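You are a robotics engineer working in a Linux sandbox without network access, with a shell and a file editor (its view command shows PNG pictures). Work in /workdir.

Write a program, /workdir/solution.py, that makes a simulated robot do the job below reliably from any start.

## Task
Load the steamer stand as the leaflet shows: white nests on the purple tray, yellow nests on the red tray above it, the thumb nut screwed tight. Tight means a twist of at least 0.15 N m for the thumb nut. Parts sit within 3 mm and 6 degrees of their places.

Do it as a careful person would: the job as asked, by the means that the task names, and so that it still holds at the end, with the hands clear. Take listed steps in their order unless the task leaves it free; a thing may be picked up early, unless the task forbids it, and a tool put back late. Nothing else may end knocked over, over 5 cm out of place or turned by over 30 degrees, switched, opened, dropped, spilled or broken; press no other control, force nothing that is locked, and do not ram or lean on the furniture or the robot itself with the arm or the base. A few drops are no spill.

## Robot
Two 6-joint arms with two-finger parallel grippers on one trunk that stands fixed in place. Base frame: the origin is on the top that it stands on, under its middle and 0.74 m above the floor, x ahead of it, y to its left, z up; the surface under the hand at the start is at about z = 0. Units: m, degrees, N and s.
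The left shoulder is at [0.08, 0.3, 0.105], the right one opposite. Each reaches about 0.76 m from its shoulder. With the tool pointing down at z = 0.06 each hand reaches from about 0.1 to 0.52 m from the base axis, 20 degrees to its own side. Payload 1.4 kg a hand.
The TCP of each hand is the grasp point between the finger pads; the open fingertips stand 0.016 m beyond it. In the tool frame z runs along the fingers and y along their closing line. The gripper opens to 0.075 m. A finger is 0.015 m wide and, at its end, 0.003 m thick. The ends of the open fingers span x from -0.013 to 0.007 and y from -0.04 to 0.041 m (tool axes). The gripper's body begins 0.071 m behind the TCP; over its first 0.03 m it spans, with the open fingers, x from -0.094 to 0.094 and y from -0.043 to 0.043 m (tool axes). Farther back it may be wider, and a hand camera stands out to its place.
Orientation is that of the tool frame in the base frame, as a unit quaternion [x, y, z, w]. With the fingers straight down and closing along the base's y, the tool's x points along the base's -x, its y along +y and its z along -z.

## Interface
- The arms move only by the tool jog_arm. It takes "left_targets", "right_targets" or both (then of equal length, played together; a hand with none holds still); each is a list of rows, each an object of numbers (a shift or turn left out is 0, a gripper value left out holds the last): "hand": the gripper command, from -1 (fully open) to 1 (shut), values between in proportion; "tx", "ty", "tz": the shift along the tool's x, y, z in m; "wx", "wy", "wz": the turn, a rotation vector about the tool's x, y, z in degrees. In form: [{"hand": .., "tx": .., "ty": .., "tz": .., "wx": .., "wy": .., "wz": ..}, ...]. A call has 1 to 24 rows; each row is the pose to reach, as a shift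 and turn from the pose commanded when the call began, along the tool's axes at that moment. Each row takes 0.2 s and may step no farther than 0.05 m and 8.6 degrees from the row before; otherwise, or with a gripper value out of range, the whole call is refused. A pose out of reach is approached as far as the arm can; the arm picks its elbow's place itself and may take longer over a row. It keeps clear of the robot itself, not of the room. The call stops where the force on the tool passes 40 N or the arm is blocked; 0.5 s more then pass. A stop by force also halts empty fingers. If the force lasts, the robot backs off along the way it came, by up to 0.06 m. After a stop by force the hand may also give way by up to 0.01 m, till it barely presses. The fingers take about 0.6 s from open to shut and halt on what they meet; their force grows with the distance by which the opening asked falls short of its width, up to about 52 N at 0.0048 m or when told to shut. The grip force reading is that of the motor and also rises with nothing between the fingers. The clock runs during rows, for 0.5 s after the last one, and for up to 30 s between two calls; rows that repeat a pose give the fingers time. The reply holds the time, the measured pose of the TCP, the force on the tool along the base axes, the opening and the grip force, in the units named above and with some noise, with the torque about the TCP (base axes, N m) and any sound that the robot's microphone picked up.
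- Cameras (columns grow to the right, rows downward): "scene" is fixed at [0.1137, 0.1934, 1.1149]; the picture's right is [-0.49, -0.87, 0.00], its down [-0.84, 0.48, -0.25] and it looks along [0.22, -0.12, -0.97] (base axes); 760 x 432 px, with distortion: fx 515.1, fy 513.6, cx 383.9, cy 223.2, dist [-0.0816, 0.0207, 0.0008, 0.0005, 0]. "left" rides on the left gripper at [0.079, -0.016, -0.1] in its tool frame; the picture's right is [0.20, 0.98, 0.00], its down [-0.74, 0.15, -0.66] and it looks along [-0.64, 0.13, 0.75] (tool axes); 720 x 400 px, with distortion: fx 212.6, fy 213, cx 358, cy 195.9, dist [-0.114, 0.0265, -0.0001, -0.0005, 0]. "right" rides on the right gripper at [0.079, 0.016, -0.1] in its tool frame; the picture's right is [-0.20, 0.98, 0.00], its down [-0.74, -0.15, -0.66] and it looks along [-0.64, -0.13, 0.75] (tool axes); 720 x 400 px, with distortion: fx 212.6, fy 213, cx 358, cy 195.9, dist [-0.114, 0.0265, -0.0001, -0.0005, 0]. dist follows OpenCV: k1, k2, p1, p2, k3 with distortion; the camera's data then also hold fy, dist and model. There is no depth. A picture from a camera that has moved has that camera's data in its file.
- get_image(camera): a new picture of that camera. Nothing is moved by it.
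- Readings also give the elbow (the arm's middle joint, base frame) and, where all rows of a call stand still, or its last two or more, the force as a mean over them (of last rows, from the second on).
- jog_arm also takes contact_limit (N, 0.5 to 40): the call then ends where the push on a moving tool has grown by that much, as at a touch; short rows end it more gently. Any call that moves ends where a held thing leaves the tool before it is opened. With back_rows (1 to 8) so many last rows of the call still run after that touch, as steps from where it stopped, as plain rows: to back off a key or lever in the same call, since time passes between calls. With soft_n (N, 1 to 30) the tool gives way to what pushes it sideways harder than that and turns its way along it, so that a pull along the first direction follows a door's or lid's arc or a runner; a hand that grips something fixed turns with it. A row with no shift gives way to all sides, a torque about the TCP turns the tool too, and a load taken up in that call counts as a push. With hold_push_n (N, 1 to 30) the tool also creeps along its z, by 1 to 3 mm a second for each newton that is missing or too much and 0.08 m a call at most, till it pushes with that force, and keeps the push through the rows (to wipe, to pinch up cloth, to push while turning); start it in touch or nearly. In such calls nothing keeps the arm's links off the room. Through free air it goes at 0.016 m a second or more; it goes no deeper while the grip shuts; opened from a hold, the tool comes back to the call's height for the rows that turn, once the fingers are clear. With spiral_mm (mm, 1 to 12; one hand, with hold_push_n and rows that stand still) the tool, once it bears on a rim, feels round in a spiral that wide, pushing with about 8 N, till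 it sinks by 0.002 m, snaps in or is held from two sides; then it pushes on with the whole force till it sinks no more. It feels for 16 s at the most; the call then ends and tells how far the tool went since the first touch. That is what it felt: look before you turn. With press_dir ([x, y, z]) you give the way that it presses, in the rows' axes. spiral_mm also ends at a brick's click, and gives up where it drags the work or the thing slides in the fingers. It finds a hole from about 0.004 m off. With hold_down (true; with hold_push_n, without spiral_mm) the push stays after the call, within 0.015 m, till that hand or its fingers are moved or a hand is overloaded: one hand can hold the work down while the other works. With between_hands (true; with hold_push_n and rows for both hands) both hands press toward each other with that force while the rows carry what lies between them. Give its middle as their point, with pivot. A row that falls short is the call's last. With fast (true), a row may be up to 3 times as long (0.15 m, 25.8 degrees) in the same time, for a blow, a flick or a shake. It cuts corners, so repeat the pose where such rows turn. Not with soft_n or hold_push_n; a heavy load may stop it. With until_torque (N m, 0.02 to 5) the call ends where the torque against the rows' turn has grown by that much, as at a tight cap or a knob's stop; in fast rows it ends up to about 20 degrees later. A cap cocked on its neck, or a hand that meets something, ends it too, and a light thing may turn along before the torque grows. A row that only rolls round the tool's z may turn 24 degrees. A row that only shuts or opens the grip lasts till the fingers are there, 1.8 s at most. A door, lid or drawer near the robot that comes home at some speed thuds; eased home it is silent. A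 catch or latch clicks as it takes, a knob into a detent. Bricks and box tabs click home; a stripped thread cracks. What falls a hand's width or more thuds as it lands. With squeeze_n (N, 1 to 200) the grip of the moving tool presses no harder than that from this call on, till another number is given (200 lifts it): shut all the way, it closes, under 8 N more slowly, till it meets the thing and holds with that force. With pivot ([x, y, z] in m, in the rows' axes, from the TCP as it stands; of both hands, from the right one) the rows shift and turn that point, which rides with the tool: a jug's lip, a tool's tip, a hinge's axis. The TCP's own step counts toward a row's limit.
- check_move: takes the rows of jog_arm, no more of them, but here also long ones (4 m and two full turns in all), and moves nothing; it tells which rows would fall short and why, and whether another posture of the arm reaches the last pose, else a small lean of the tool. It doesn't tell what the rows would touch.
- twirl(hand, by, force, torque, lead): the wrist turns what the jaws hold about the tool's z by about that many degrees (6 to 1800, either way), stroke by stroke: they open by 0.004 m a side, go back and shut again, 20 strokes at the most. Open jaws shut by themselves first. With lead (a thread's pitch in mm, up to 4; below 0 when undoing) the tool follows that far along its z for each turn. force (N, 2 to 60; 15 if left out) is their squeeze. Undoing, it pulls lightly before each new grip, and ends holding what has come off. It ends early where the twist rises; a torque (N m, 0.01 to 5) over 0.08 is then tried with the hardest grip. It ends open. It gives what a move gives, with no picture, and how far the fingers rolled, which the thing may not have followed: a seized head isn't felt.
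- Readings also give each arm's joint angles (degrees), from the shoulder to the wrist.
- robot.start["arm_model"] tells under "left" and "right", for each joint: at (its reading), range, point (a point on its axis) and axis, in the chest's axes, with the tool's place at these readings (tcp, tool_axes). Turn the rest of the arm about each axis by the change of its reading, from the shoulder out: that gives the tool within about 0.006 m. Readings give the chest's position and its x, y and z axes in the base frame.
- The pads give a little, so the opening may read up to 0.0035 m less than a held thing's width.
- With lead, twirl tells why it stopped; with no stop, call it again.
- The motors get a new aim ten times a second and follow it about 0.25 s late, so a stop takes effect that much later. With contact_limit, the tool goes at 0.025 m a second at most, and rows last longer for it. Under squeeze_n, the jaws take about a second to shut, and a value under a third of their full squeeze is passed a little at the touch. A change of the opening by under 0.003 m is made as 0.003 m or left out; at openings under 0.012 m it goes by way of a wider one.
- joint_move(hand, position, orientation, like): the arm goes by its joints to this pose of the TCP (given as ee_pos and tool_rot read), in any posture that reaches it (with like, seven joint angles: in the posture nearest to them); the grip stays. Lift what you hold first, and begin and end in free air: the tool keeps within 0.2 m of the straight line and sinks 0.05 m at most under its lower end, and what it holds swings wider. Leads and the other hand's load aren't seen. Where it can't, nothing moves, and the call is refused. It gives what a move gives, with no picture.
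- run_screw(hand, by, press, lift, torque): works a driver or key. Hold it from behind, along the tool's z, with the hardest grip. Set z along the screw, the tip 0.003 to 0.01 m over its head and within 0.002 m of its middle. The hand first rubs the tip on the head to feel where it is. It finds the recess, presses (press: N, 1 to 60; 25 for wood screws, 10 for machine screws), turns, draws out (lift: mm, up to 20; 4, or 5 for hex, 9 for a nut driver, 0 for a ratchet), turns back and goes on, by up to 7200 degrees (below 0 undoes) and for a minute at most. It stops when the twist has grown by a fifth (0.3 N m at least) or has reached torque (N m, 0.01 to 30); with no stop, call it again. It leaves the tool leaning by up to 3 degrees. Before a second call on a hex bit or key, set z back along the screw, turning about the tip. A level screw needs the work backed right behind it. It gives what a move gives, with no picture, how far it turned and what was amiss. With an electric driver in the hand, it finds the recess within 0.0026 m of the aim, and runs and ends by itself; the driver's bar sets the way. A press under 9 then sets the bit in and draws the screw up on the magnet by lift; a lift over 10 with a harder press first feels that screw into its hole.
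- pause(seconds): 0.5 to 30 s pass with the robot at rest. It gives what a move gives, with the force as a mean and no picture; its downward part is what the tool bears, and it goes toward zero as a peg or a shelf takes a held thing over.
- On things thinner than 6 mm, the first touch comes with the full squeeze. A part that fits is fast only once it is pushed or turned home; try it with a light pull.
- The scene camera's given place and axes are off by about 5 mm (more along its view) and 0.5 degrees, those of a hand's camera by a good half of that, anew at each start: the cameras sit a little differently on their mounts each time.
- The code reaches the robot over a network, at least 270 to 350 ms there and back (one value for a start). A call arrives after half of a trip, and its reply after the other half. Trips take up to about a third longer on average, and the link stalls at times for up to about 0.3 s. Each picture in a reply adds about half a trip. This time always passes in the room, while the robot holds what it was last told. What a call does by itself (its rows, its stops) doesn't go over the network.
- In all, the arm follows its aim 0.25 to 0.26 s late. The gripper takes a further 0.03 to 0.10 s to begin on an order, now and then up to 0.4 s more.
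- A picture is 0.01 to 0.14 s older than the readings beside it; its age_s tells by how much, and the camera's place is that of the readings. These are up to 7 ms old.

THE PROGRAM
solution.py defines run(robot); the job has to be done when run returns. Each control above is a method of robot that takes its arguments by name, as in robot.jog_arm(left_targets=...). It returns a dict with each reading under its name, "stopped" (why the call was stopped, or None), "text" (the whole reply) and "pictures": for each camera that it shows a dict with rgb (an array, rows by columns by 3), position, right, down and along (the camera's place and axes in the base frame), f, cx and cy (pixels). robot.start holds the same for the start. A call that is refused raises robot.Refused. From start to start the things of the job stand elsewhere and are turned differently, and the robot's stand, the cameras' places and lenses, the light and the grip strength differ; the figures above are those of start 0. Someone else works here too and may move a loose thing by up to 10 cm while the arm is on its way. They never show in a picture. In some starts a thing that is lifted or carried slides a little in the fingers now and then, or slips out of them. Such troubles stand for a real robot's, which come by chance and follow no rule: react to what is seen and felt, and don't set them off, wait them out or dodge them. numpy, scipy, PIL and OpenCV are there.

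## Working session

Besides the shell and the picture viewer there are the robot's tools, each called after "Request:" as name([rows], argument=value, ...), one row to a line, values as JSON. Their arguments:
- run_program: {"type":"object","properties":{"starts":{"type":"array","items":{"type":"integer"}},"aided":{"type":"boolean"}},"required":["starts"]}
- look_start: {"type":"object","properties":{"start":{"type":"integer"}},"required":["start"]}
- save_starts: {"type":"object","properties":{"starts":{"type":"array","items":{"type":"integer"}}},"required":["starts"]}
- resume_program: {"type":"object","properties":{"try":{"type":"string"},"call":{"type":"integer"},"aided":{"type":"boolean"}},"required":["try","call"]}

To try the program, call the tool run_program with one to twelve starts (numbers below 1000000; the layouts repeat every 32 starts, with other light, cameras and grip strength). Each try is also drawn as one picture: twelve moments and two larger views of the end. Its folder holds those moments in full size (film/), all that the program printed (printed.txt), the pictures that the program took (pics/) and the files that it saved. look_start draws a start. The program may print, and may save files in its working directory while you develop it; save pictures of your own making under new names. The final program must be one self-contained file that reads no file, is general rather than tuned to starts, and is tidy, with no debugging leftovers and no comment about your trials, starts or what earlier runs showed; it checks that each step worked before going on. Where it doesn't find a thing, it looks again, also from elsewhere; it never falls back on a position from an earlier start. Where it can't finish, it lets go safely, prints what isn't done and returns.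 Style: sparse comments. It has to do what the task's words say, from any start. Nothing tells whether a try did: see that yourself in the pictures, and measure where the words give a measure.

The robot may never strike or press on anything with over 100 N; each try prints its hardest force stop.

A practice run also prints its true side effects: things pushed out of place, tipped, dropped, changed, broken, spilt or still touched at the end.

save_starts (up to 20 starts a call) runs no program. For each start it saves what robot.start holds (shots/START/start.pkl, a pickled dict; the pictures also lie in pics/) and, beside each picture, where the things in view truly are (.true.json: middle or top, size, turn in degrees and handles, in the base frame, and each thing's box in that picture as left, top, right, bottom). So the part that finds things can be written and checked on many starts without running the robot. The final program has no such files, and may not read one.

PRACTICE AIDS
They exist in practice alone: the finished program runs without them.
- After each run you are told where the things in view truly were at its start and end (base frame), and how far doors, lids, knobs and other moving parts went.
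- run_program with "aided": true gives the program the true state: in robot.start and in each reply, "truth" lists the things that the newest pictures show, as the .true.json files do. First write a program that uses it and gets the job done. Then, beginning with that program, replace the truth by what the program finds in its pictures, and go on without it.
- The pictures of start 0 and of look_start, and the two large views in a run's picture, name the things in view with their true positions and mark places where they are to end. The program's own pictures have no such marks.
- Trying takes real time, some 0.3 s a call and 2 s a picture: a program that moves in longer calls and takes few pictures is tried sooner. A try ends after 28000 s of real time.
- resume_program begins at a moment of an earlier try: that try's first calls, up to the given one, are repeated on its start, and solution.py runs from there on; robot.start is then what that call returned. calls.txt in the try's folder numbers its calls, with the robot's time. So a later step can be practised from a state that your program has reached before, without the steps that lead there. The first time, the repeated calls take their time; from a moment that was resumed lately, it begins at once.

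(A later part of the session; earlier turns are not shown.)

```bash
cd /workdir && cat /tmp/bash_jobs.1000/44a9db24a6d9/stdout | tail -60; cat /tmp/bash_jobs.1000/44a9db24a6d9/rc; wc -l src/*.py
```

```text
  122 src/a_geo.py
  274 src/b_arm.py
  270 src/c_see.py
   95 src/d_map.py
  208 src/e_room.py
  253 src/f_eyes.py
  160 src/g_plan.py
  268 src/h_hands.py
  110 src/i_nut.py
  163 src/j_job.py
 1923 total
```

```bash
cd /workdir && cat src/a_geo.py src/b_arm.py
```

```text
"""Load the steamer stand: purple tray, white nests, red tray, yellow nests, thumb nut.

The arms' readings are only roughly true, so the program keeps a model of their errors and
fits it, together with the places of the parts, to everything that the cameras measure.
"""
import itertools

import cv2
import numpy as np
from scipy.optimize import linear_sum_assignment
from scipy.spatial.transform import Rotation

DEG = np.pi / 180
UP = np.array([0., 0., 1.])

# Sizes of the parts, in m. Each part's frame lies in the middle of its underside.
TRAY_R, TRAY_H, RIM_Z, FLOOR_R, FLOOR_Z, HUB_R = .098, .05, .0135, .094, .005, .0135
POCKET_AT, RING_IN, RING_OUT, RING_Z = .058, .029, .0338, .0088
DISC_R, DISC_Z, POST_HALF, POST_Z, STUD_R, STUD_Z = .08, .032, .006, .1245, .004, .148
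NEST_R, NEST_H = .028, .018
NUT_R, NUT_H, THREAD_Z = .017, .024, .139
WIDE_OPEN = .075
NAMES = {'stand': 'stand', 'purple': 'purple tray', 'white': 'white nest', 'red': 'red tray',
         'yellow': 'yellow nest', 'nut': 'thumb nut'}


class Trouble(Exception):
    """A step did not work; it may be tried again."""


class OutOfReach(Trouble):
    """An arm cannot get to a pose."""


class Resisted(Trouble):
    """A turn has met the torque at which it was to end."""


# ---------------------------------------------------------------- geometry

def norm(v):
    return np.linalg.norm(v, axis=-1)


def unit(v):
    return v / (norm(v)[..., None] + 1e-12)


def vec(*parts):
    return np.stack(np.broadcast_arrays(*parts), -1).astype(float)


def polar(angle):
    return vec(np.cos(angle), np.sin(angle), 0)


def wrap(angle, period=2 * np.pi):
    return (angle + period / 2) % period - period / 2


def motion(shift, turn=(0., 0., 0.)):
    """4 x 4 poses from shifts and rotation vectors."""
    shift, turn = np.broadcast_arrays(np.asarray(shift, float), np.asarray(turn, float))
    T = np.tile(np.eye(4), shift.shape[:-1] + (1, 1))
    T[..., :3, :3] = Rotation.from_rotvec(turn.reshape(-1, 3).copy()).as_matrix().reshape(shift.shape + (3,))
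    T[..., :3, 3] = shift
    return T


def twist(T):
    """Shift and rotation vector of poses that turn by well under half a turn."""
    sine = vec(T[..., 2, 1] - T[..., 1, 2], T[..., 0, 2] - T[..., 2, 0], T[..., 1, 0] - T[..., 0, 1]) / 2
    angle = np.arctan2(norm(sine), (T[..., 0, 0] + T[..., 1, 1] + T[..., 2, 2] - 1) / 2)
    return np.concatenate([T[..., :3, 3], unit(sine) * angle[..., None]], -1)


def inverse(T):
    out = T.copy()
    out[..., :3, :3] = np.swapaxes(T[..., :3, :3], -1, -2)
    out[..., :3, 3:] = -out[..., :3, :3] @ T[..., :3, 3:]
    return out


def apply(T, points):
    return points @ np.swapaxes(T[..., :3, :3], -1, -2) + (T[..., None, :3, 3] if T.ndim > 2 else T[:3, 3])


def from_axes(place, axes):
    return motion(place, Rotation.from_matrix(np.array(axes, float).T).as_rotvec())


def upright(place, yaw=0.):
    return motion(place, vec(0, 0, yaw))


def yaw_of(T):
    return np.arctan2(T[..., 1, 0], T[..., 0, 0])


def heading_of(tool):
    return np.arctan2(-tool[..., 0, 1], tool[..., 1, 1])


def bearing_of(v):
    return np.arctan2(v[..., 1], v[..., 0])


def lean_of(T):
    return np.arccos(np.clip(T[..., 2, 2], -1, 1))


def tool_pose(place, heading, tilt):
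    """Fingers down, tilted toward `heading` about their level closing line; the camera trails."""
    return upright(place, heading) @ motion(np.zeros(3), vec(0, np.pi - np.asarray(tilt), 0))


def raised(T, height):
    return motion(vec(0, 0, height)) @ T


def grid(*axes):
    return [a.ravel() for a in np.meshgrid(*axes, indexing='ij')]


# ---------------------------------------------------------------- arms

JOINTS = [0, 1, 3, 4, 5, 6]
# Spread of an arm's errors: joint offsets, sag of four joints, base pose, camera mount.
ARM_SPREAD = np.r_[[2.5 * DEG] * 6, .015, .015, .15, .15, [.007] * 3, [.8 * DEG] * 3, [.003] * 3, [.3 * DEG] * 3]
SCENE_SPREAD = np.r_[.005, .005, .012, [.5 * DEG] * 3]
# How far friction makes each joint trail its aim, more per kg m that it bears, and how far a tray weighs it down.
LAG, LAG_GROWTH = np.array([.5, .38, .95, .38, .68, .65]) * DEG, np.array([0, .8, 0, 3.9, 17, 0]) * DEG
DROOP, TRAY_DROOP = np.array([0, .12, .08, .1, 0, 0]) * DEG, np.array([0, .2, .15, .4, 0, 0]) * DEG


def hand_spheres(width, side):
    """Spheres (x, y, z, radius) that fill the hand, in the tool frame."""
    out = []
    for z in (.014, .009, .003, -.004, -.012, -.021, -.031, -.042, -.053):
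        r = np.interp(z, [-.05, -.03, .016], [.012, .007, .0015])
        back = np.interp(z, [-.061, -.05, -.034, -.014, .016], [-.094, -.065, -.045, -.024, -.006])
        for x in np.linspace(back + r, .006 - r, 2 + int((.006 - back - 2 * r) / max(.007, 1.3 * r))):
            out += [(x, s * (width / 2 + r), z, r) for s in (-1, 1)]
    half = max(.032, width / 2 + .016)
    out += [(x, y, -.075, .013) for x in np.linspace(-.082, -.005, 6) for y in np.linspace(-half, half, 7)]
    out += [(-.044, 0, z, .033) for z in (-.1, -.125, -.15, -.175)] + [(-.08, 0, -.1, .018)]
    out += [(x, -.013 * side, -.105, .007) for x in np.linspace(-.01, .055, 7)]
    return np.array(out + [(.079, -.016 * side, -.1, .023)])


class Arm:
    """One arm: kinematics with and without its errors, and moves that allow for joint friction."""

    def __init__(self, robot, name):
        start, model = robot.start, robot.start['arm_model'][name]
        self.robot, self.name, self.side = robot, name, 1 if name == 'left' else -1
        self.at = np.array(model['at'])[JOINTS] * DEG
        self.low, self.high = np.array(model['range'])[JOINTS].T * DEG
        self.points = np.array(model['point'])[JOINTS] + start['chest position']
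        self.axes = unit(np.array(model['axis'])[JOINTS])
        self.screws = np.zeros((6, 4, 4))
        self.screws[:, :3, :3] = np.cross(np.eye(3), self.axes[:, None])
        self.screws[:, :3, 3] = np.cross(self.points, self.axes)
        self.flange = from_axes(np.add(model['tcp'], start['chest position']), model['tool_axes'])
        self.mount = inverse(self.flange) @ camera_pose(start['pictures'][name])
        self.base = self.points[0] * [1, 1, 0]
        self.errors = np.zeros(len(ARM_SPREAD))
        self.drag = np.zeros((2, 6))
        self.q, self.aim, self.adrift = self.at.copy(), self.at.copy(), True
        self.width, self.reply, self.load, self.hold = start[name + '_width'], start, None, None

    def burden(self, q):
        """The arm's weight as a torque on each joint, in kg m."""
        at, along = self.joints(self.links(q))
        masses = np.stack([at[..., 1:3, :].mean(-2), at[..., 2:4, :].mean(-2), at[..., 4, :], at[..., 5, :]], -2)
        levers = masses[..., None, :, :] - at[..., None, :]
        borne = np.triu(np.ones((6, 4)), -1) * [1.5, 1, .9, .7]
        return (np.cross((levers * borne[..., None]).sum(-2), -UP) * along).sum(-1)

    def links(self, q, errors=None):
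        if errors is not None:
            q = q + errors[..., :6] + self.burden(q) * (errors[..., 6:10] @ np.eye(4, 6, 1))
            T = motion(self.points[0] + errors[..., 10:13], errors[..., 13:16]) @ motion(-self.points[0])
        else:
            T = np.eye(4)
        out = []
        for i, screw in enumerate(self.screws):
            angle = (q[..., i] - self.at[i])[..., None, None]
            T = T @ (np.eye(4) + np.sin(angle) * screw + (1 - np.cos(angle)) * (screw @ screw))
            out.append(T)
        return np.stack(out, -3)

    def joints(self, links):
        turn = links[..., :3, :3]
        return (turn @ self.points[..., None])[..., 0] + links[..., :3, 3], (turn @ self.axes[..., None])[..., 0]

    def read_pose(self, q):
        return self.links(q)[..., 5, :, :] @ self.flange

    def tool(self, q=None):
        return self.links(self.q if q is None else q, self.errors)[..., 5, :, :] @ self.flange

    def eye(self, q, errors=None):
        errors = self.errors if errors is None else errors
        return self.links(q, errors)[..., 5, :, :] @ self.flange @ self.lens(errors)

    def lens(self, errors=None):
        errors = self.errors if errors is None else errors
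        return motion(errors[..., 16:19]) @ self.mount @ motion(np.zeros(3), errors[..., 19:])

    def jacobian(self, links, point):
        at, along = self.joints(links)
        return np.swapaxes(np.concatenate([np.cross(along, point[..., None, :] - at), along], -1), -1, -2)

    def solve(self, goal, q=None, true=True, margin=3 * DEG):
        """Joint readings at which the tool is at `goal`, and whether there are any."""
        low, high = self.low + margin, self.high - margin
        low[2] += 3 * margin
        if q is None:
            bearing = bearing_of(goal[..., :3, 3] - self.base)
            roll = wrap(heading_of(goal) - bearing)
            q = vec(bearing * np.sign(self.axes[0, 2]), .3, 1.4, 1, np.pi / 2, roll * np.sign(self.axes[5, 2]))
        q = np.clip(np.broadcast_to(q, goal.shape[:-2] + (6,)), low, high)
        for _ in range(16):
            links = self.links(q, self.errors if true else None)
            T = links[..., 5, :, :] @ self.flange
            miss = np.concatenate([(goal - T)[..., :3, 3], twist(goal @ inverse(T))[..., 3:]], -1)
            if np.abs(miss).max() < 1e-5:
                break
            J = self.jacobian(links, T[..., :3, 3])
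            Jt = np.swapaxes(J, -1, -2)
            step = np.linalg.solve(Jt @ J + 1e-4 * np.eye(6), Jt @ miss[..., None])[..., 0]
            q = np.clip(q + step / np.maximum(1, np.abs(step).max(-1, keepdims=True) / .5), low, high)
        return q, np.abs(miss).max(-1) < 5e-4

    def spheres(self, q, width=None, load=None):
        """Centres and radii of spheres round the hand, its load and the arm."""
        links = self.links(q, self.errors)
        hand = hand_spheres(self.width if width is None else width, self.side)
        if load is not None:
            hand = np.vstack([hand, load])
        at, _ = self.joints(links)
        share = np.linspace(0, 1, 7)[:, None]
        limbs = [at[..., i:i + 1, :] * (1 - share) + at[..., i + 1:i + 2, :] * share for i in (2, 1)]
        centres = [apply(links[..., 5, :, :] @ self.flange, hand[:, :3]), at[..., 4:5, :]] + limbs
        return np.concatenate(centres, -2), np.r_[hand[:, 3], [.04] * 15]

    def call(self, control, **arguments):
        try:
            reply = self.reply = getattr(self.robot, control)(**arguments)
        except self.robot.Refused as refusal:
            raise Trouble(f'the {self.name} arm refused: {refusal}') from None
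        read = motion(reply[self.name + '_ee_pos'], Rotation.from_quat(reply[self.name + '_tool_rot']).as_rotvec())
        self.q = self.solve(read, np.array(reply[self.name + '_joint angles'])[JOINTS] * DEG, False, -DEG)[0]
        self.width = reply[self.name + '_width']
        return reply

    def find_aim(self):
        """Rows count from the commanded pose, which only a joint move sets outright."""
        self.aim = np.clip(self.q, self.low + DEG, self.high - DEG)
        T = self.read_pose(self.aim)
        self.call('joint_move', hand=self.name, position=T[:3, 3].tolist(),
                  orientation=Rotation.from_matrix(T[:3, :3]).as_quat().tolist())
        self.adrift = False

    def send(self, aims, width=None, **options):
        chain = np.vstack([self.aim, np.clip(aims, self.low + .3 * DEG, self.high - .3 * DEG)])
        counts = 1 + (self.lengths(chain) / .049).astype(int)
        aims = np.vstack([np.linspace(a, b, n + 1)[1:] for a, b, n in zip(chain, chain[1:], counts)])
        hand = {} if width is None else {'hand': float(np.clip(1 - 2 * width / WIDE_OPEN, -1, 1))}
        for batch in np.split(aims, range(24, len(aims), 24)):
            T = inverse(self.read_pose(self.aim)) @ self.read_pose(batch)
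            steps = np.c_[T[:, :3, 3], Rotation.from_matrix(T[:, :3, :3]).as_rotvec(degrees=True)]
            rows = [dict(zip(('tx', 'ty', 'tz', 'wx', 'wy', 'wz'), step.tolist()), **hand) for step in steps]
            before = self.q.copy()  #D
            reply = self.call('jog_arm', **{self.name + '_targets': rows}, **options)
            DEV['moves'].append((len(DEV['log']), self.name, before, batch, self.q.copy(), self.load and self.load.kind, self.drag.copy(), sys._getframe(1).f_code.co_name))  #D
            self.aim = batch[-1]
            why = reply['stopped'] or next((key for key in reply if 'out of reach' in key), None)
            if why:
                self.aim, self.adrift = self.q.copy(), True
                raise (Resisted if 'torque grew' in why else Trouble)(f'the {self.name} arm stopped: {why}')

    def ahead(self, q, way=0):
        """The aim that keeps the joints going that way (1 or -1) at q; with 0, friction alone holds them."""
        droop = DROOP + TRAY_DROOP * bool(self.load and self.load.is_tray)
        lag = LAG + LAG_GROWTH * np.abs(self.burden(q)) + self.drag.mean(0)
        return q - droop + (self.drag[0] - self.drag[1]) / 2 + way * lag

    def learn_drag(self, goal, way, rate):
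        miss = np.clip((goal - self.q) * way, -.4 * DEG, .4 * DEG)
        self.drag = np.clip(self.drag + rate * miss * np.array([way > .9, way < -.9]), -.6 * DEG, .8 * DEG)

    def follow(self, path, speed, width=None, free=True, **options):
        """Run along closely spaced joint values, at no more than `speed` (m/s, at each of them)."""
        steps = self.lengths(path) + 1e-6
        speed = np.broadcast_to(speed, len(path))
        run = np.r_[0, np.cumsum(steps)]
        bound = np.r_[.02, speed[1:-1], .02] ** 2
        pace = np.sqrt((bound + .6 * np.abs(run - run[:, None])).min(1))
        times = np.r_[0, np.cumsum(2 * steps / (pace[1:] + pace[:-1]))]
        if times[-1] > 4.2 and len(path) > 2:
            half = int(np.clip(np.searchsorted(times, times[-1] / 2), 1, len(path) - 2))
            self.follow(path[:half + 1], speed[:half + 1], width, False, **options)
            return self.follow(path[half:], speed[half:], width, free, **options)
        count = min(21, int(np.ceil(times[-1] / .2)))
        ticks = np.linspace(0, times[-1], count + 1)
        Q = np.stack([np.interp(ticks, times, column) for column in path.T], 1)
        rate = np.diff(Q, axis=0)
        ways = np.clip(np.cumsum(rate[:1], 0) / (.1 * DEG), -1, 1)
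        for change in rate[1:]:
            ways = np.vstack([ways, np.clip(ways[-1] + change / (.1 * DEG), -1, 1)])
        lead = np.vstack([rate[1:], np.zeros(6)]) * [0, 0, 0, 1, 1, 1]
        aims = self.ahead(Q[1:], ways) + lead
        self.send(np.vstack([aims, aims[-1], self.ahead(Q[-1])]), width, **options)
        if free:
            self.learn_drag(Q[-1], ways[-1] * (np.abs(rate[-3:].sum(0)) > .3 * DEG), .2)

    def lengths(self, path):
        T = self.read_pose(path)
        step = twist(inverse(T[..., :-1, :, :]) @ T[..., 1:, :, :])
        joints = np.abs(np.diff(path, axis=-2)).max(-1)
        return np.maximum(norm(step[..., :3]), np.maximum(.36 * norm(step[..., 3:]), .25 * joints))

    def line(self, goal, count=None):
        """Joint values along the straight way from here to a pose."""
        here = self.tool()
        turn = twist(inverse(here) @ goal)[3:]
        share = np.linspace(0, 1, count or 3 + int(norm((goal - here)[:3, 3]) / .004 + norm(turn) / DEG))[:, None]
        T = motion(share * (goal - here)[:3, 3]) @ here @ motion(np.zeros(3), share * turn)
        path, reached = self.solve(T, self.q, margin=.5 * DEG)
        if not reached[2:].all():
            raise OutOfReach(f'the {self.name} arm cannot reach there')
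        return path

    def glide(self, goal, speed=.05, width=None, free=True):
        self.follow(self.line(goal), speed, width, free)

    def nudge(self, change):
        way, goal = np.sign(change), self.q + change
        self.send([self.ahead(goal, way)] * 3 + [self.ahead(goal)])
        self.learn_drag(goal, way, .5)

    def lowered(self, q, point, height):
        """q with the shoulder alone turned until `point` of the tool is at that height."""
        q = q.copy()
        for _ in range(3):
            links = self.links(q, self.errors)
            place = apply(links[5] @ self.flange, point)
            q[1] += (height - place[2]) / self.jacobian(links, place)[2, 1]
        return q

    def glide_shoulder(self, angle):
        """Turn the shoulder alone, slowly, while friction holds the other joints."""
        way = np.sign(angle - self.q[1]) * np.eye(6)[1]
        path = np.linspace(self.q, self.q + way * abs(angle - self.q[1]), 7)[1:]
        self.send([*self.ahead(path, way), self.ahead(path[-1], way), self.ahead(path[-1])])

    def hover(self, goal, lift):
        """Go to where the shoulder alone will lower the tool by `lift` to the goal."""
        q = self.solve(goal, self.q, margin=DEG)[0]
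        self.glide(self.tool(self.lowered(q, np.zeros(3), goal[2, 3] + lift)))

    def settle(self, goal, point, within, hovering=False, tries=6):
        """Bring `point` of the tool to where it is at `goal`, within (across, height, angle).

        The large joints move in jerks, so the wrist takes up what they leave. When hovering, the
        hand stays up, at a spot from which the shoulder alone will lower it to the goal.
        """
        target = apply(goal, point)
        scale = 1 / np.repeat(within, [2, 1, 3])
        for _ in range(tries):
            q = self.lowered(self.q, point, target[2]) if hovering else self.q
            links = self.links(q, self.errors)
            T = links[5] @ self.flange
            miss = np.r_[target - apply(T, point), twist(goal @ inverse(T))[3:]] * scale
            note('   settle', miss)  #D
            if max(norm(miss[:2]), abs(miss[2]), norm(miss[3:])) < 1:
                return
            J = self.jacobian(links, apply(T, point)) * scale[:, None]
            jerk = np.array([.15, 0 if hovering else .15, .25, .1, .1, .1]) * DEG * norm(J.T) + .1
            options = []
            for chosen in map(np.array, itertools.product([False, True], repeat=6)):
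                change = np.zeros(6)
                change[chosen] = np.linalg.lstsq(J[:, chosen], miss, rcond=None)[0]
                options.append((np.sum((miss - J @ change) ** 2) + np.sum(jerk[chosen] ** 2), change))
            change = min(options, key=lambda option: option[0])[1] * [1, not hovering, 1, 1, 1, 1]
            if not change.any():
                return
            self.nudge(change / max(1, np.abs(change).max() / (3 * DEG)))

    def rest(self):
        self.send([self.ahead(self.q)])

    def grip(self, width, squeeze=None):
        self.send([self.aim], width, **({} if squeeze is None else {'squeeze_n': squeeze}))
```

```bash
cd /workdir && cat src/c_see.py src/d_map.py
```

```text
# ---------------------------------------------------------------- pictures

WOOD = np.array([150., 128., 95.])


def camera_pose(picture):
    return from_axes(picture['position'], [picture['right'], picture['down'], picture['along']])


def sample(image, pixels, how=cv2.INTER_LINEAR):
    flat = pixels.reshape(len(pixels), -1, 2).astype(np.float32)
    values = cv2.remap(image, flat[..., 0], flat[..., 1], how, borderMode=cv2.BORDER_REPLICATE)
    return values.reshape(pixels.shape[:-1] + image.shape[2:])


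def blur(image, sigma):
    return cv2.GaussianBlur(image, (0, 0), sigma)


def wall(eye, middle, radius, low, high, outward, count, foot=None):
    """Where a round wall is seen to meet what lies outside (1) or inside (-1) it.

    Gives points, their tangents and the way toward that side.
    """
    out = polar(np.arange(count) * 2 * np.pi / count)
    top = middle + radius * out + high * UP
    bottom = middle + (foot or radius) * out + low * UP
    seen = ((eye - top) * out).sum(1) * outward > -((foot or radius) - radius) * (eye - top)[:, 2] / (high - low)
    return np.where(seen[:, None], bottom, top), np.cross(UP, out), out * outward


def hidden(points, eye, cylinders):
    """Which points lie behind any of the upright cylinders (x, y, radius, bottom, top)."""
    if not len(cylinders):
        return np.zeros(len(points), bool)
    x, y, radius, bottom, top = np.asarray(cylinders, float).T[..., None]
    ray = eye - points
    ends = np.sort([(level - points[:, 2]) / (ray[:, 2] + 1e-9) for level in (bottom, top)], 0).clip(0, 1)
    offset = vec(x, y) - points[:, :2]
    along = np.clip((offset * ray[:, :2]).sum(-1) / (norm(ray[:, :2]) ** 2 + 1e-12), *ends)
    return ((norm(offset - along[..., None] * ray[:, :2]) < radius) & (ends[1] > ends[0])).any(0)


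def pockets(tray):
    return apply(tray, POCKET_AT * polar(np.arange(4) * np.pi / 2))


def tray_edges(eye):
    rings = [wall(eye, middle, radius, FLOOR_Z, RING_Z, side, 40)
             for middle in pockets(np.eye(4)) for radius, side in ((RING_IN, -1), (RING_OUT, 1))]
    points, along, out = (np.vstack(part) for part in zip(*rings))
    level_with_rim = points + (eye - points) * ((RIM_Z - points[:, 2]) / (eye[2] - points[:, 2] + 1e-9))[:, None]
    seen = norm(level_with_rim[:, :2]) < FLOOR_R
    return points[seen], along[seen], out[seen]


def outline(radius, low, high, foot=None):
    def edges(eye):
        points, along, out = wall(eye, 0, radius, low, high, 1, 90, foot)
        return points, along, -out
    return edges


def nut_edges(eye):
    cap, stem = outline(.0168, .007, .0228)(eye), outline(.009, 0, .007)(eye)
    free = np.r_[~hidden(cap[0] + .03 * unit(cap[0] - eye), eye, [(0, 0, .009, 0, .007)]),
                 ~hidden(stem[0], eye, [(0, 0, .0175, .006, .0228)]) & (np.arange(90) % 2 == 0)]
    return [np.vstack(pair)[free] for pair in zip(cap, stem)]


EDGES = {'purple': tray_edges, 'red': tray_edges, 'stand': outline(.0797, DISC_Z - .001, DISC_Z),
         'white': outline(NEST_R, 0, NEST_H, .0272), 'yellow': outline(NEST_R, 0, NEST_H, .0272),
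         'nut': nut_edges}


# A colour mix in which each kind is brighter than its surround, and how far inside (px) its edge then shows.
MIXES = {'purple': ((1, -1, 0), 0), 'red': ((1, -1, 0), 0), 'stand': ((-1, 0, 1.5), .15),
         'white': ((-1, .3, 1.1), 0), 'yellow': ((0, 1, -1.4), .6), 'nut': ((-1, 0, 0), .4)}


def likeness(rgb, kind):
    """For each pixel, from 0 to 1, how much its colour is that of this kind of part."""
    red, green, blue = np.moveaxis(rgb, -1, 0)

    def over(value, level, soft):
        return np.clip((value - level) / soft + .5, 0, 1)

    if kind in ('purple', 'red'):
        purple = over(blue - green, .3 * (red - green), 4)
        return over(red, 1.6 * green + 8, 8) * over(blue, green - 8, 4) * (purple if kind == 'purple' else 1 - purple)
    if kind == 'yellow':
        return over(green, 1.9 * blue + 8, 15) * over(green, .5 * red, 10)
    plain = over(green, .76 * red, 8) * over(1.12 * red + 4, green, 6)
    grey = over(blue / (red + 2), .74, .08) * plain
    if kind == 'nut':
        return np.maximum(grey * over(170, red, 50), plain * over(62, red, 20))
    return grey * over(red, 85 if kind == 'white' else 50, 30)


class Fit:
    """A part's pose in a camera's frame, with the equations (lhs @ twist = rhs) that its edges give."""

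    def __init__(self, pose, lhs, rhs, found, sought):
        self.pose, self.lhs, self.rhs, self.found, self.sought = pose, lhs, rhs, found, sought

    def good(self, share=.5, least=25):
        return self.found >= max(least, share * self.sought)


class View:
    """A picture, with the best present guess at its camera's pose."""

    def __init__(self, name, picture, q, pose):
        self.name, self.q, self.pose = name, q, pose
        self.rgb = picture['rgb'].astype(np.float32)
        self.focal = np.array([picture['f'], picture.get('fy', picture['f'])])
        self.middle = np.array([picture['cx'], picture['cy']])
        self.bend = np.array(picture.get('dist', np.zeros(5)), float)
        self.size = np.array(self.rgb.shape[1::-1])
        self.clear = np.ones(self.rgb.shape[:2], np.uint8)

    def project(self, points):
        """Pixels of points given in the camera's frame."""
        flat = points[..., :2] / np.maximum(points[..., 2:], 1e-3)
        x, y = flat[..., 0], flat[..., 1]
        rr = np.minimum(x * x + y * y, 1.6 * norm(self.size / 2 / self.focal) ** 2)
        k1, k2, p1, p2, k3 = self.bend
        skew = vec(2 * p1 * x * y + p2 * (rr + 2 * x * x), p1 * (rr + 2 * y * y) + 2 * p2 * x * y).clip(-.05, .05)
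        return ((flat * (1 + rr * (k1 + rr * (k2 + rr * k3)))[..., None] + skew) * self.focal + self.middle).clip(-9999, 9999)

    def pixels(self, points):
        return self.project((points - self.pose[:3, 3]) @ self.pose[:3, :3])

    def shows(self, pixels, border=2):
        inside = ((pixels > border) & (pixels < self.size - 1 - border)).all(-1)
        column, row = np.moveaxis(np.clip(np.round(pixels), 0, self.size - 1).astype(int), -1, 0)
        return inside & (self.clear[row, column] > 0)

    def cover(self, centres, radii):
        """Mark the part of the picture that these spheres take up."""
        local = apply(inverse(self.pose), centres)
        for point, radius in zip(local, radii):
            if point[2] > radius + .01:
                across = unit(np.cross(point, [1., 0, 0]))
                round_it = polar(np.arange(12) * np.pi / 6)[:, :2] @ np.array([across, np.cross(unit(point), across)])
                cv2.fillConvexPoly(self.clear, self.project(point + radius * round_it).round().astype(np.int32), 0)

    def plan(self, x, y, z):
        """The picture laid on the level plane at z (rows along x), and where it is valid."""
        pixels = self.pixels(vec(x[:, None], y, z))
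        return sample(self.rgb, pixels), self.shows(pixels)

    def wood_gains(self):
        rgb, valid = self.plan(np.arange(.1, .55, .005), np.arange(-.55, .55, .005), 0)
        return WOOD / np.median(rgb[valid], 0)

    def edge_shifts(self, image, pixels, tangent, normal, span):
        """How far along each normal the image rises most steeply, and how steeply."""
        offsets = np.arange(-span - 2, span + 2.01, .25)
        strip = pixels[:, None, None] + offsets[:, None, None] * normal[:, None, None]
        profile = sample(image, strip + np.array([-.8, 0, .8])[:, None] * tangent[:, None, None], cv2.INTER_CUBIC)
        slope = np.gradient(cv2.GaussianBlur(profile.mean(-1), (13, 1), 2.2), .25, axis=1)
        peak = 8 + (slope * np.exp(-.25 * (offsets / span) ** 2))[:, 8:-8].argmax(1)
        height = slope[np.arange(len(peak)), peak]
        weight = (slope - .6 * height[:, None]).clip(0) * (np.abs(offsets - offsets[peak, None]) < 2)
        return weight @ offsets / (weight.sum(1) + 1e-9), height

    def fit(self, kind, guess, spread, spans, covers=()):
        """Move a part's outline from `guess` onto its edges in the picture."""
        mix, inset = MIXES[kind]
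        image = self.rgb @ np.array(mix, np.float32)
        prior = np.r_[spread, .25] ** -2.
        first = pose = inverse(self.pose) @ guess
        for span in spans:
            points, along, inward = EDGES[kind](inverse(pose)[:3, 3])
            if len(points) < 9:
                return Fit(first, None, None, 0, 0)
            pixels = self.project(apply(pose, points))
            tangent = unit(self.project(apply(pose, points + 1e-4 * along)) - pixels)
            normal = tangent[:, ::-1] * [1, -1]
            normal *= np.sign(((self.project(apply(pose, points + 1e-4 * inward)) - pixels) * normal).sum(1))[:, None]
            sought = self.shows(pixels + 2 * normal) & self.shows(pixels - 2 * normal)
            sought &= ~hidden(apply(self.pose @ pose, points), self.pose[:3, 3], covers)
            shift, height = self.edge_shifts(image, pixels + inset * normal, tangent, normal, span)
            use = sought & (height > 2) & (np.abs(shift) < span)
            moved = self.project(apply(pose @ motion(1e-5 * np.eye(6)[:, :3], 1e-5 * np.eye(6)[:, 3:]), points))
            J, shift = np.c_[((moved - pixels) * normal).sum(-1).T / 1e-5, np.ones(len(points))][use], shift[use]
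            pull, step = np.r_[twist(inverse(pose) @ first), 0] * prior, np.zeros(7)
            for softness in np.array([2, 1, .5, .3, .3]) * span:
                trust = (1 + ((shift - J @ step) / softness) ** 2) ** -2. / .45 ** 2
                lhs, rhs = J.T * trust @ J, J.T * trust @ shift
                step = np.linalg.solve(lhs + np.diag(prior), rhs + pull)
            pose = pose @ motion(step[:3], step[3:6])
        blend = lhs[:6, 6] / (lhs[6, 6] + prior[6])
        lhs, rhs = lhs[:6, :6] - np.outer(blend, lhs[6, :6]), rhs[:6] - blend * rhs[6]
        return Fit(pose, lhs, rhs - lhs @ step[:6], int((np.abs(shift - J @ step) < .7).sum()), int(sought.sum()))


def disc(radius, step, hole=-1.):
    reach = np.arange(-int(radius / step) - 1, int(radius / step) + 2) * step
    distance = np.hypot(reach[:, None], reach)
    return (np.clip((radius - distance) / step + .5, 0, 1) * np.clip((distance - hole) / step + .5, 0, 1)).astype(np.float32)


def mean_under(kernel, image, valid):
    """Mean of the valid pixels under the kernel, and the share of them that is valid."""
    valid = valid.astype(np.float32)
    share = cv2.filter2D(valid, -1, kernel / kernel.sum(), borderType=cv2.BORDER_CONSTANT)
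    total = cv2.filter2D(image.astype(np.float32) * valid, -1, kernel / kernel.sum(), borderType=cv2.BORDER_CONSTANT)
    return total / np.maximum(share, 1e-3), share


FACES = {'purple': (FLOOR_R, .007), 'red': (FLOOR_R, .007), 'stand': (DISC_R, DISC_Z),
         'white': (NEST_R, .012), 'yellow': (NEST_R, .012), 'nut': (NUT_R, .017)}


def spot(view, kind, near, reach, z=0.):
    """Scores and rough poses of what looks like this kind of part within `reach` of a place."""
    radius, height = FACES[kind]
    step = .002 if reach < .3 or radius < .05 else .004
    x, y = np.array(near)[:2, None] + np.arange(-reach - radius - .03, reach + radius + .03, step)
    rgb, valid = view.plan(x, y, z + height)
    like = likeness(rgb, kind)
    inside, share = mean_under(disc(radius - .002, step), like, valid)
    gap = .004 + .008 * norm((view.pose[:2, 3] - near[:2])) / view.pose[2, 3]
    other = np.maximum(like, likeness(rgb, 'white')) if kind in ('yellow', 'nut') else like
    outside, seen = mean_under(disc(radius + gap + .012, step, radius + gap), other, valid)
    score = (inside - outside) * np.sqrt(np.minimum(share, 2 * seen).clip(0)) * (share > .35)
    score[np.hypot(x[:, None] - near[0], y - near[1]) > reach] = 0
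    found = []
    while len(found) < 12 and score.max() > .2:
        i, j = np.unravel_index(score.argmax(), score.shape)
        found.append((float(score[i, j]), upright([x[i], y[j], z])))
        score[np.hypot(x[:, None] - x[i], y - y[j]) < 1.7 * radius] = 0
    if found and kind in ('purple', 'red'):
        dx, dy, yaw = grid(np.arange(-.016, .017, .002), np.arange(-.016, .017, .002), np.arange(0, 90, 3) * DEG)
        poses = upright(found[0][1][:3, 3] + vec(dx, dy, 0), yaw)
        rings = (pockets(np.eye(4))[:, None] + .0314 * polar(np.arange(16) * np.pi / 8)).reshape(-1, 3)
        pale = rgb[..., 1] / (rgb[..., 0] + 10)
        ridge = (blur(pale, .002 / step) - blur(pale, .007 / step)) * valid
        cells = (apply(poses, rings)[..., 1::-1] - [y[0], x[0]]) / step
        return [(found[0][0], poses[sample(ridge, cells).mean(1).argmax()])]
    return found


POST_YAWS = np.arange(90) * DEG


def post_votes(view, place):
    """How well the edges of the stand's square post fit each of POST_YAWS."""
    toward = (view.pose[:3, 3] - place) * [1, 1, 0]
    across = np.cross(UP, unit(toward))
    offsets = np.arange(-.014, .0141, .0001)
    pixels = view.pixels(place + np.arange(DISC_Z + .008, POST_Z - .002, .001)[:, None, None] * UP + offsets[:, None] * across)
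    rows = view.shows(pixels).all(1)
    if rows.sum() < 30:
        return 0 * POST_YAWS
    strip = cv2.GaussianBlur(sample(np.log(view.rgb + 10), pixels[rows], cv2.INTER_CUBIC), (0, 0), 2, sigmaY=1.5)
    slope = np.gradient(strip, axis=1)
    edge = np.sqrt(norm(slope) + 2 * np.abs(slope[..., 0] - slope[..., 2])).mean(0)
    edge -= blur(edge[None], 15)[0]
    corners = POST_HALF * 2 ** .5 * polar(POST_YAWS[:, None] + (np.arange(4) + .5) * np.pi / 2)
    nearness = corners @ unit(toward)
    sideways = corners @ across / (1 - nearness / norm(toward))
    in_sight = nearness > nearness.min(1, keepdims=True)
    slips = np.arange(-.0025, .0026, .0001)[:, None, None]
    votes = (np.interp(sideways + slips, offsets, edge) * in_sight).sum(-1) - 2 * (slips[..., 0] / .01) ** 2 * edge.std()
    return votes.max(0) / edge.std()


# ---------------------------------------------------------------- calibration

class Mark:
    """A part during one spell in which it does not move."""

    def __init__(self, pose, height):
        self.pose = self.first = upright(np.r_[pose[:2, 3], height], yaw_of(pose))
        self.sightings = 0


class Survey:
    """Least squares over the errors of both arms and the scene camera and the poses of all marks."""

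    MARK_SPREAD = np.array([.05, .05, .0003, .1 * DEG, .1 * DEG, .5])

    def __init__(self, arms, scene):
        self.arms, self.scene, self.scene_errors = arms, scene, np.zeros(6)
        size = len(ARM_SPREAD)
        self.slots = {'left': slice(0, size), 'right': slice(size, 2 * size), 'scene': slice(2 * size, 2 * size + 6)}
        self.spread = np.r_[ARM_SPREAD, ARM_SPREAD, SCENE_SPREAD]
        self.covariance = self.given_marks = np.diag(self.spread ** 2)
        self.marks, self.sightings = [], []

    def errors(self, name):
        return self.scene_errors if name == 'scene' else self.arms[name].errors

    def eye(self, name, q, errors=None):
        errors = self.errors(name) if errors is None else errors
        if name == 'scene':
            return self.scene @ motion(errors[..., :3], errors[..., 3:])
        return self.arms[name].eye(q, errors)

    def sensitivity(self, name, q, pose):
        """A world pose in the camera's frame, and how that changes with the camera's errors."""
        errors = self.errors(name)
        varied = errors + 1e-5 * np.eye(len(errors) + 1, len(errors), -1)
        seen = inverse(self.eye(name, q[..., None, :], varied)) @ pose[..., None, :, :]
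        return seen[..., 0, :, :], np.swapaxes(twist(inverse(seen[..., :1, :, :]) @ seen[..., 1:, :, :]), -1, -2) / 1e-5

    def doubt(self, name, q, pose):
        """Spread of the pose in which the camera will see a thing that stands at `pose`."""
        J = self.sensitivity(name, q, pose)[1]
        return np.sqrt((J @ self.covariance[self.slots[name], self.slots[name]] * J).sum(-1))

    def novelty(self, name, q, pose):
        """How much a sighting from each of these postures would tell that is not yet known."""
        J = self.sensitivity(name, q, pose)[1] / np.repeat([.0005, .15 * DEG], 3)[:, None]
        slot = self.slots[name]
        return np.linalg.slogdet(np.eye(6) + J @ self.given_marks[slot, slot] @ np.swapaxes(J, -1, -2))[1]

    def add(self, view, mark, fit, deep=.0003):
        """Take in a measurement; `deep` is how far it may be biased along the line of sight."""
        sight = unit(inverse(fit.pose)[:3, 3])
        noise = np.diag(np.r_[[.0002 ** 2] * 3, [(.08 * DEG) ** 2] * 3])
        noise[:3, :3] += deep ** 2 * np.outer(sight, sight)
        keep = np.linalg.inv(np.eye(6) + fit.lhs @ noise)
        self.sightings.append((view.name, view.q, mark, fit.pose, keep @ fit.lhs, keep @ fit.rhs))
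        mark.sightings += 1
        if mark not in self.marks:
            self.marks.append(mark)
        self.solve()
        view.pose = self.eye(view.name, view.q)

    def solve(self):
        count = len(self.spread)
        for turn in range(4):
            errors = np.concatenate([self.errors(name) for name in self.slots])
            lhs = np.zeros((count + 6 * len(self.marks),) * 2)
            lhs[:count, :count] = np.diag(self.spread ** -2.)
            lhs[count:, count:] = np.diag(np.tile(self.MARK_SPREAD ** -2., len(self.marks)))
            pulls = [twist(inverse(mark.pose) @ mark.first) * self.MARK_SPREAD ** -2. for mark in self.marks]
            rhs = np.concatenate([-errors * self.spread ** -2.] + pulls)
            for name, slot in self.slots.items():
                mine = [s for s in self.sightings if s[0] == name]
                if not mine:
                    continue
                seen, slopes = self.sensitivity(name, np.array([s[1] for s in mine]), np.array([s[2].pose for s in mine]))
                for sighting, pose, slope in zip(mine, seen, slopes):
                    _, _, mark, measured, weight, pull = sighting
                    miss = twist(inverse(measured) @ pose)
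                    fresh = turn < 2 and sighting is self.sightings[-1]
                    trust = 1 if fresh else 1 / (1 + max(0, miss @ weight @ miss - 2 * miss @ pull) / 25)
                    columns = np.r_[slot, count + 6 * self.marks.index(mark) + np.arange(6)]
                    J = np.c_[slope, np.eye(6)]
                    lhs[np.ix_(columns, columns)] += trust * J.T @ weight @ J
                    rhs[columns] += trust * J.T @ (pull - weight @ miss)
            step = np.linalg.solve(lhs, rhs)
            for name, slot in self.slots.items():
                self.errors(name)[:] += step[slot]
            for mark, change in zip(self.marks, step[count:].reshape(-1, 6)):
                mark.pose = mark.pose @ motion(change[:3], change[3:])
        self.covariance = np.linalg.inv(lhs)[:count, :count]
        self.given_marks = np.linalg.inv(lhs[:count, :count])
```

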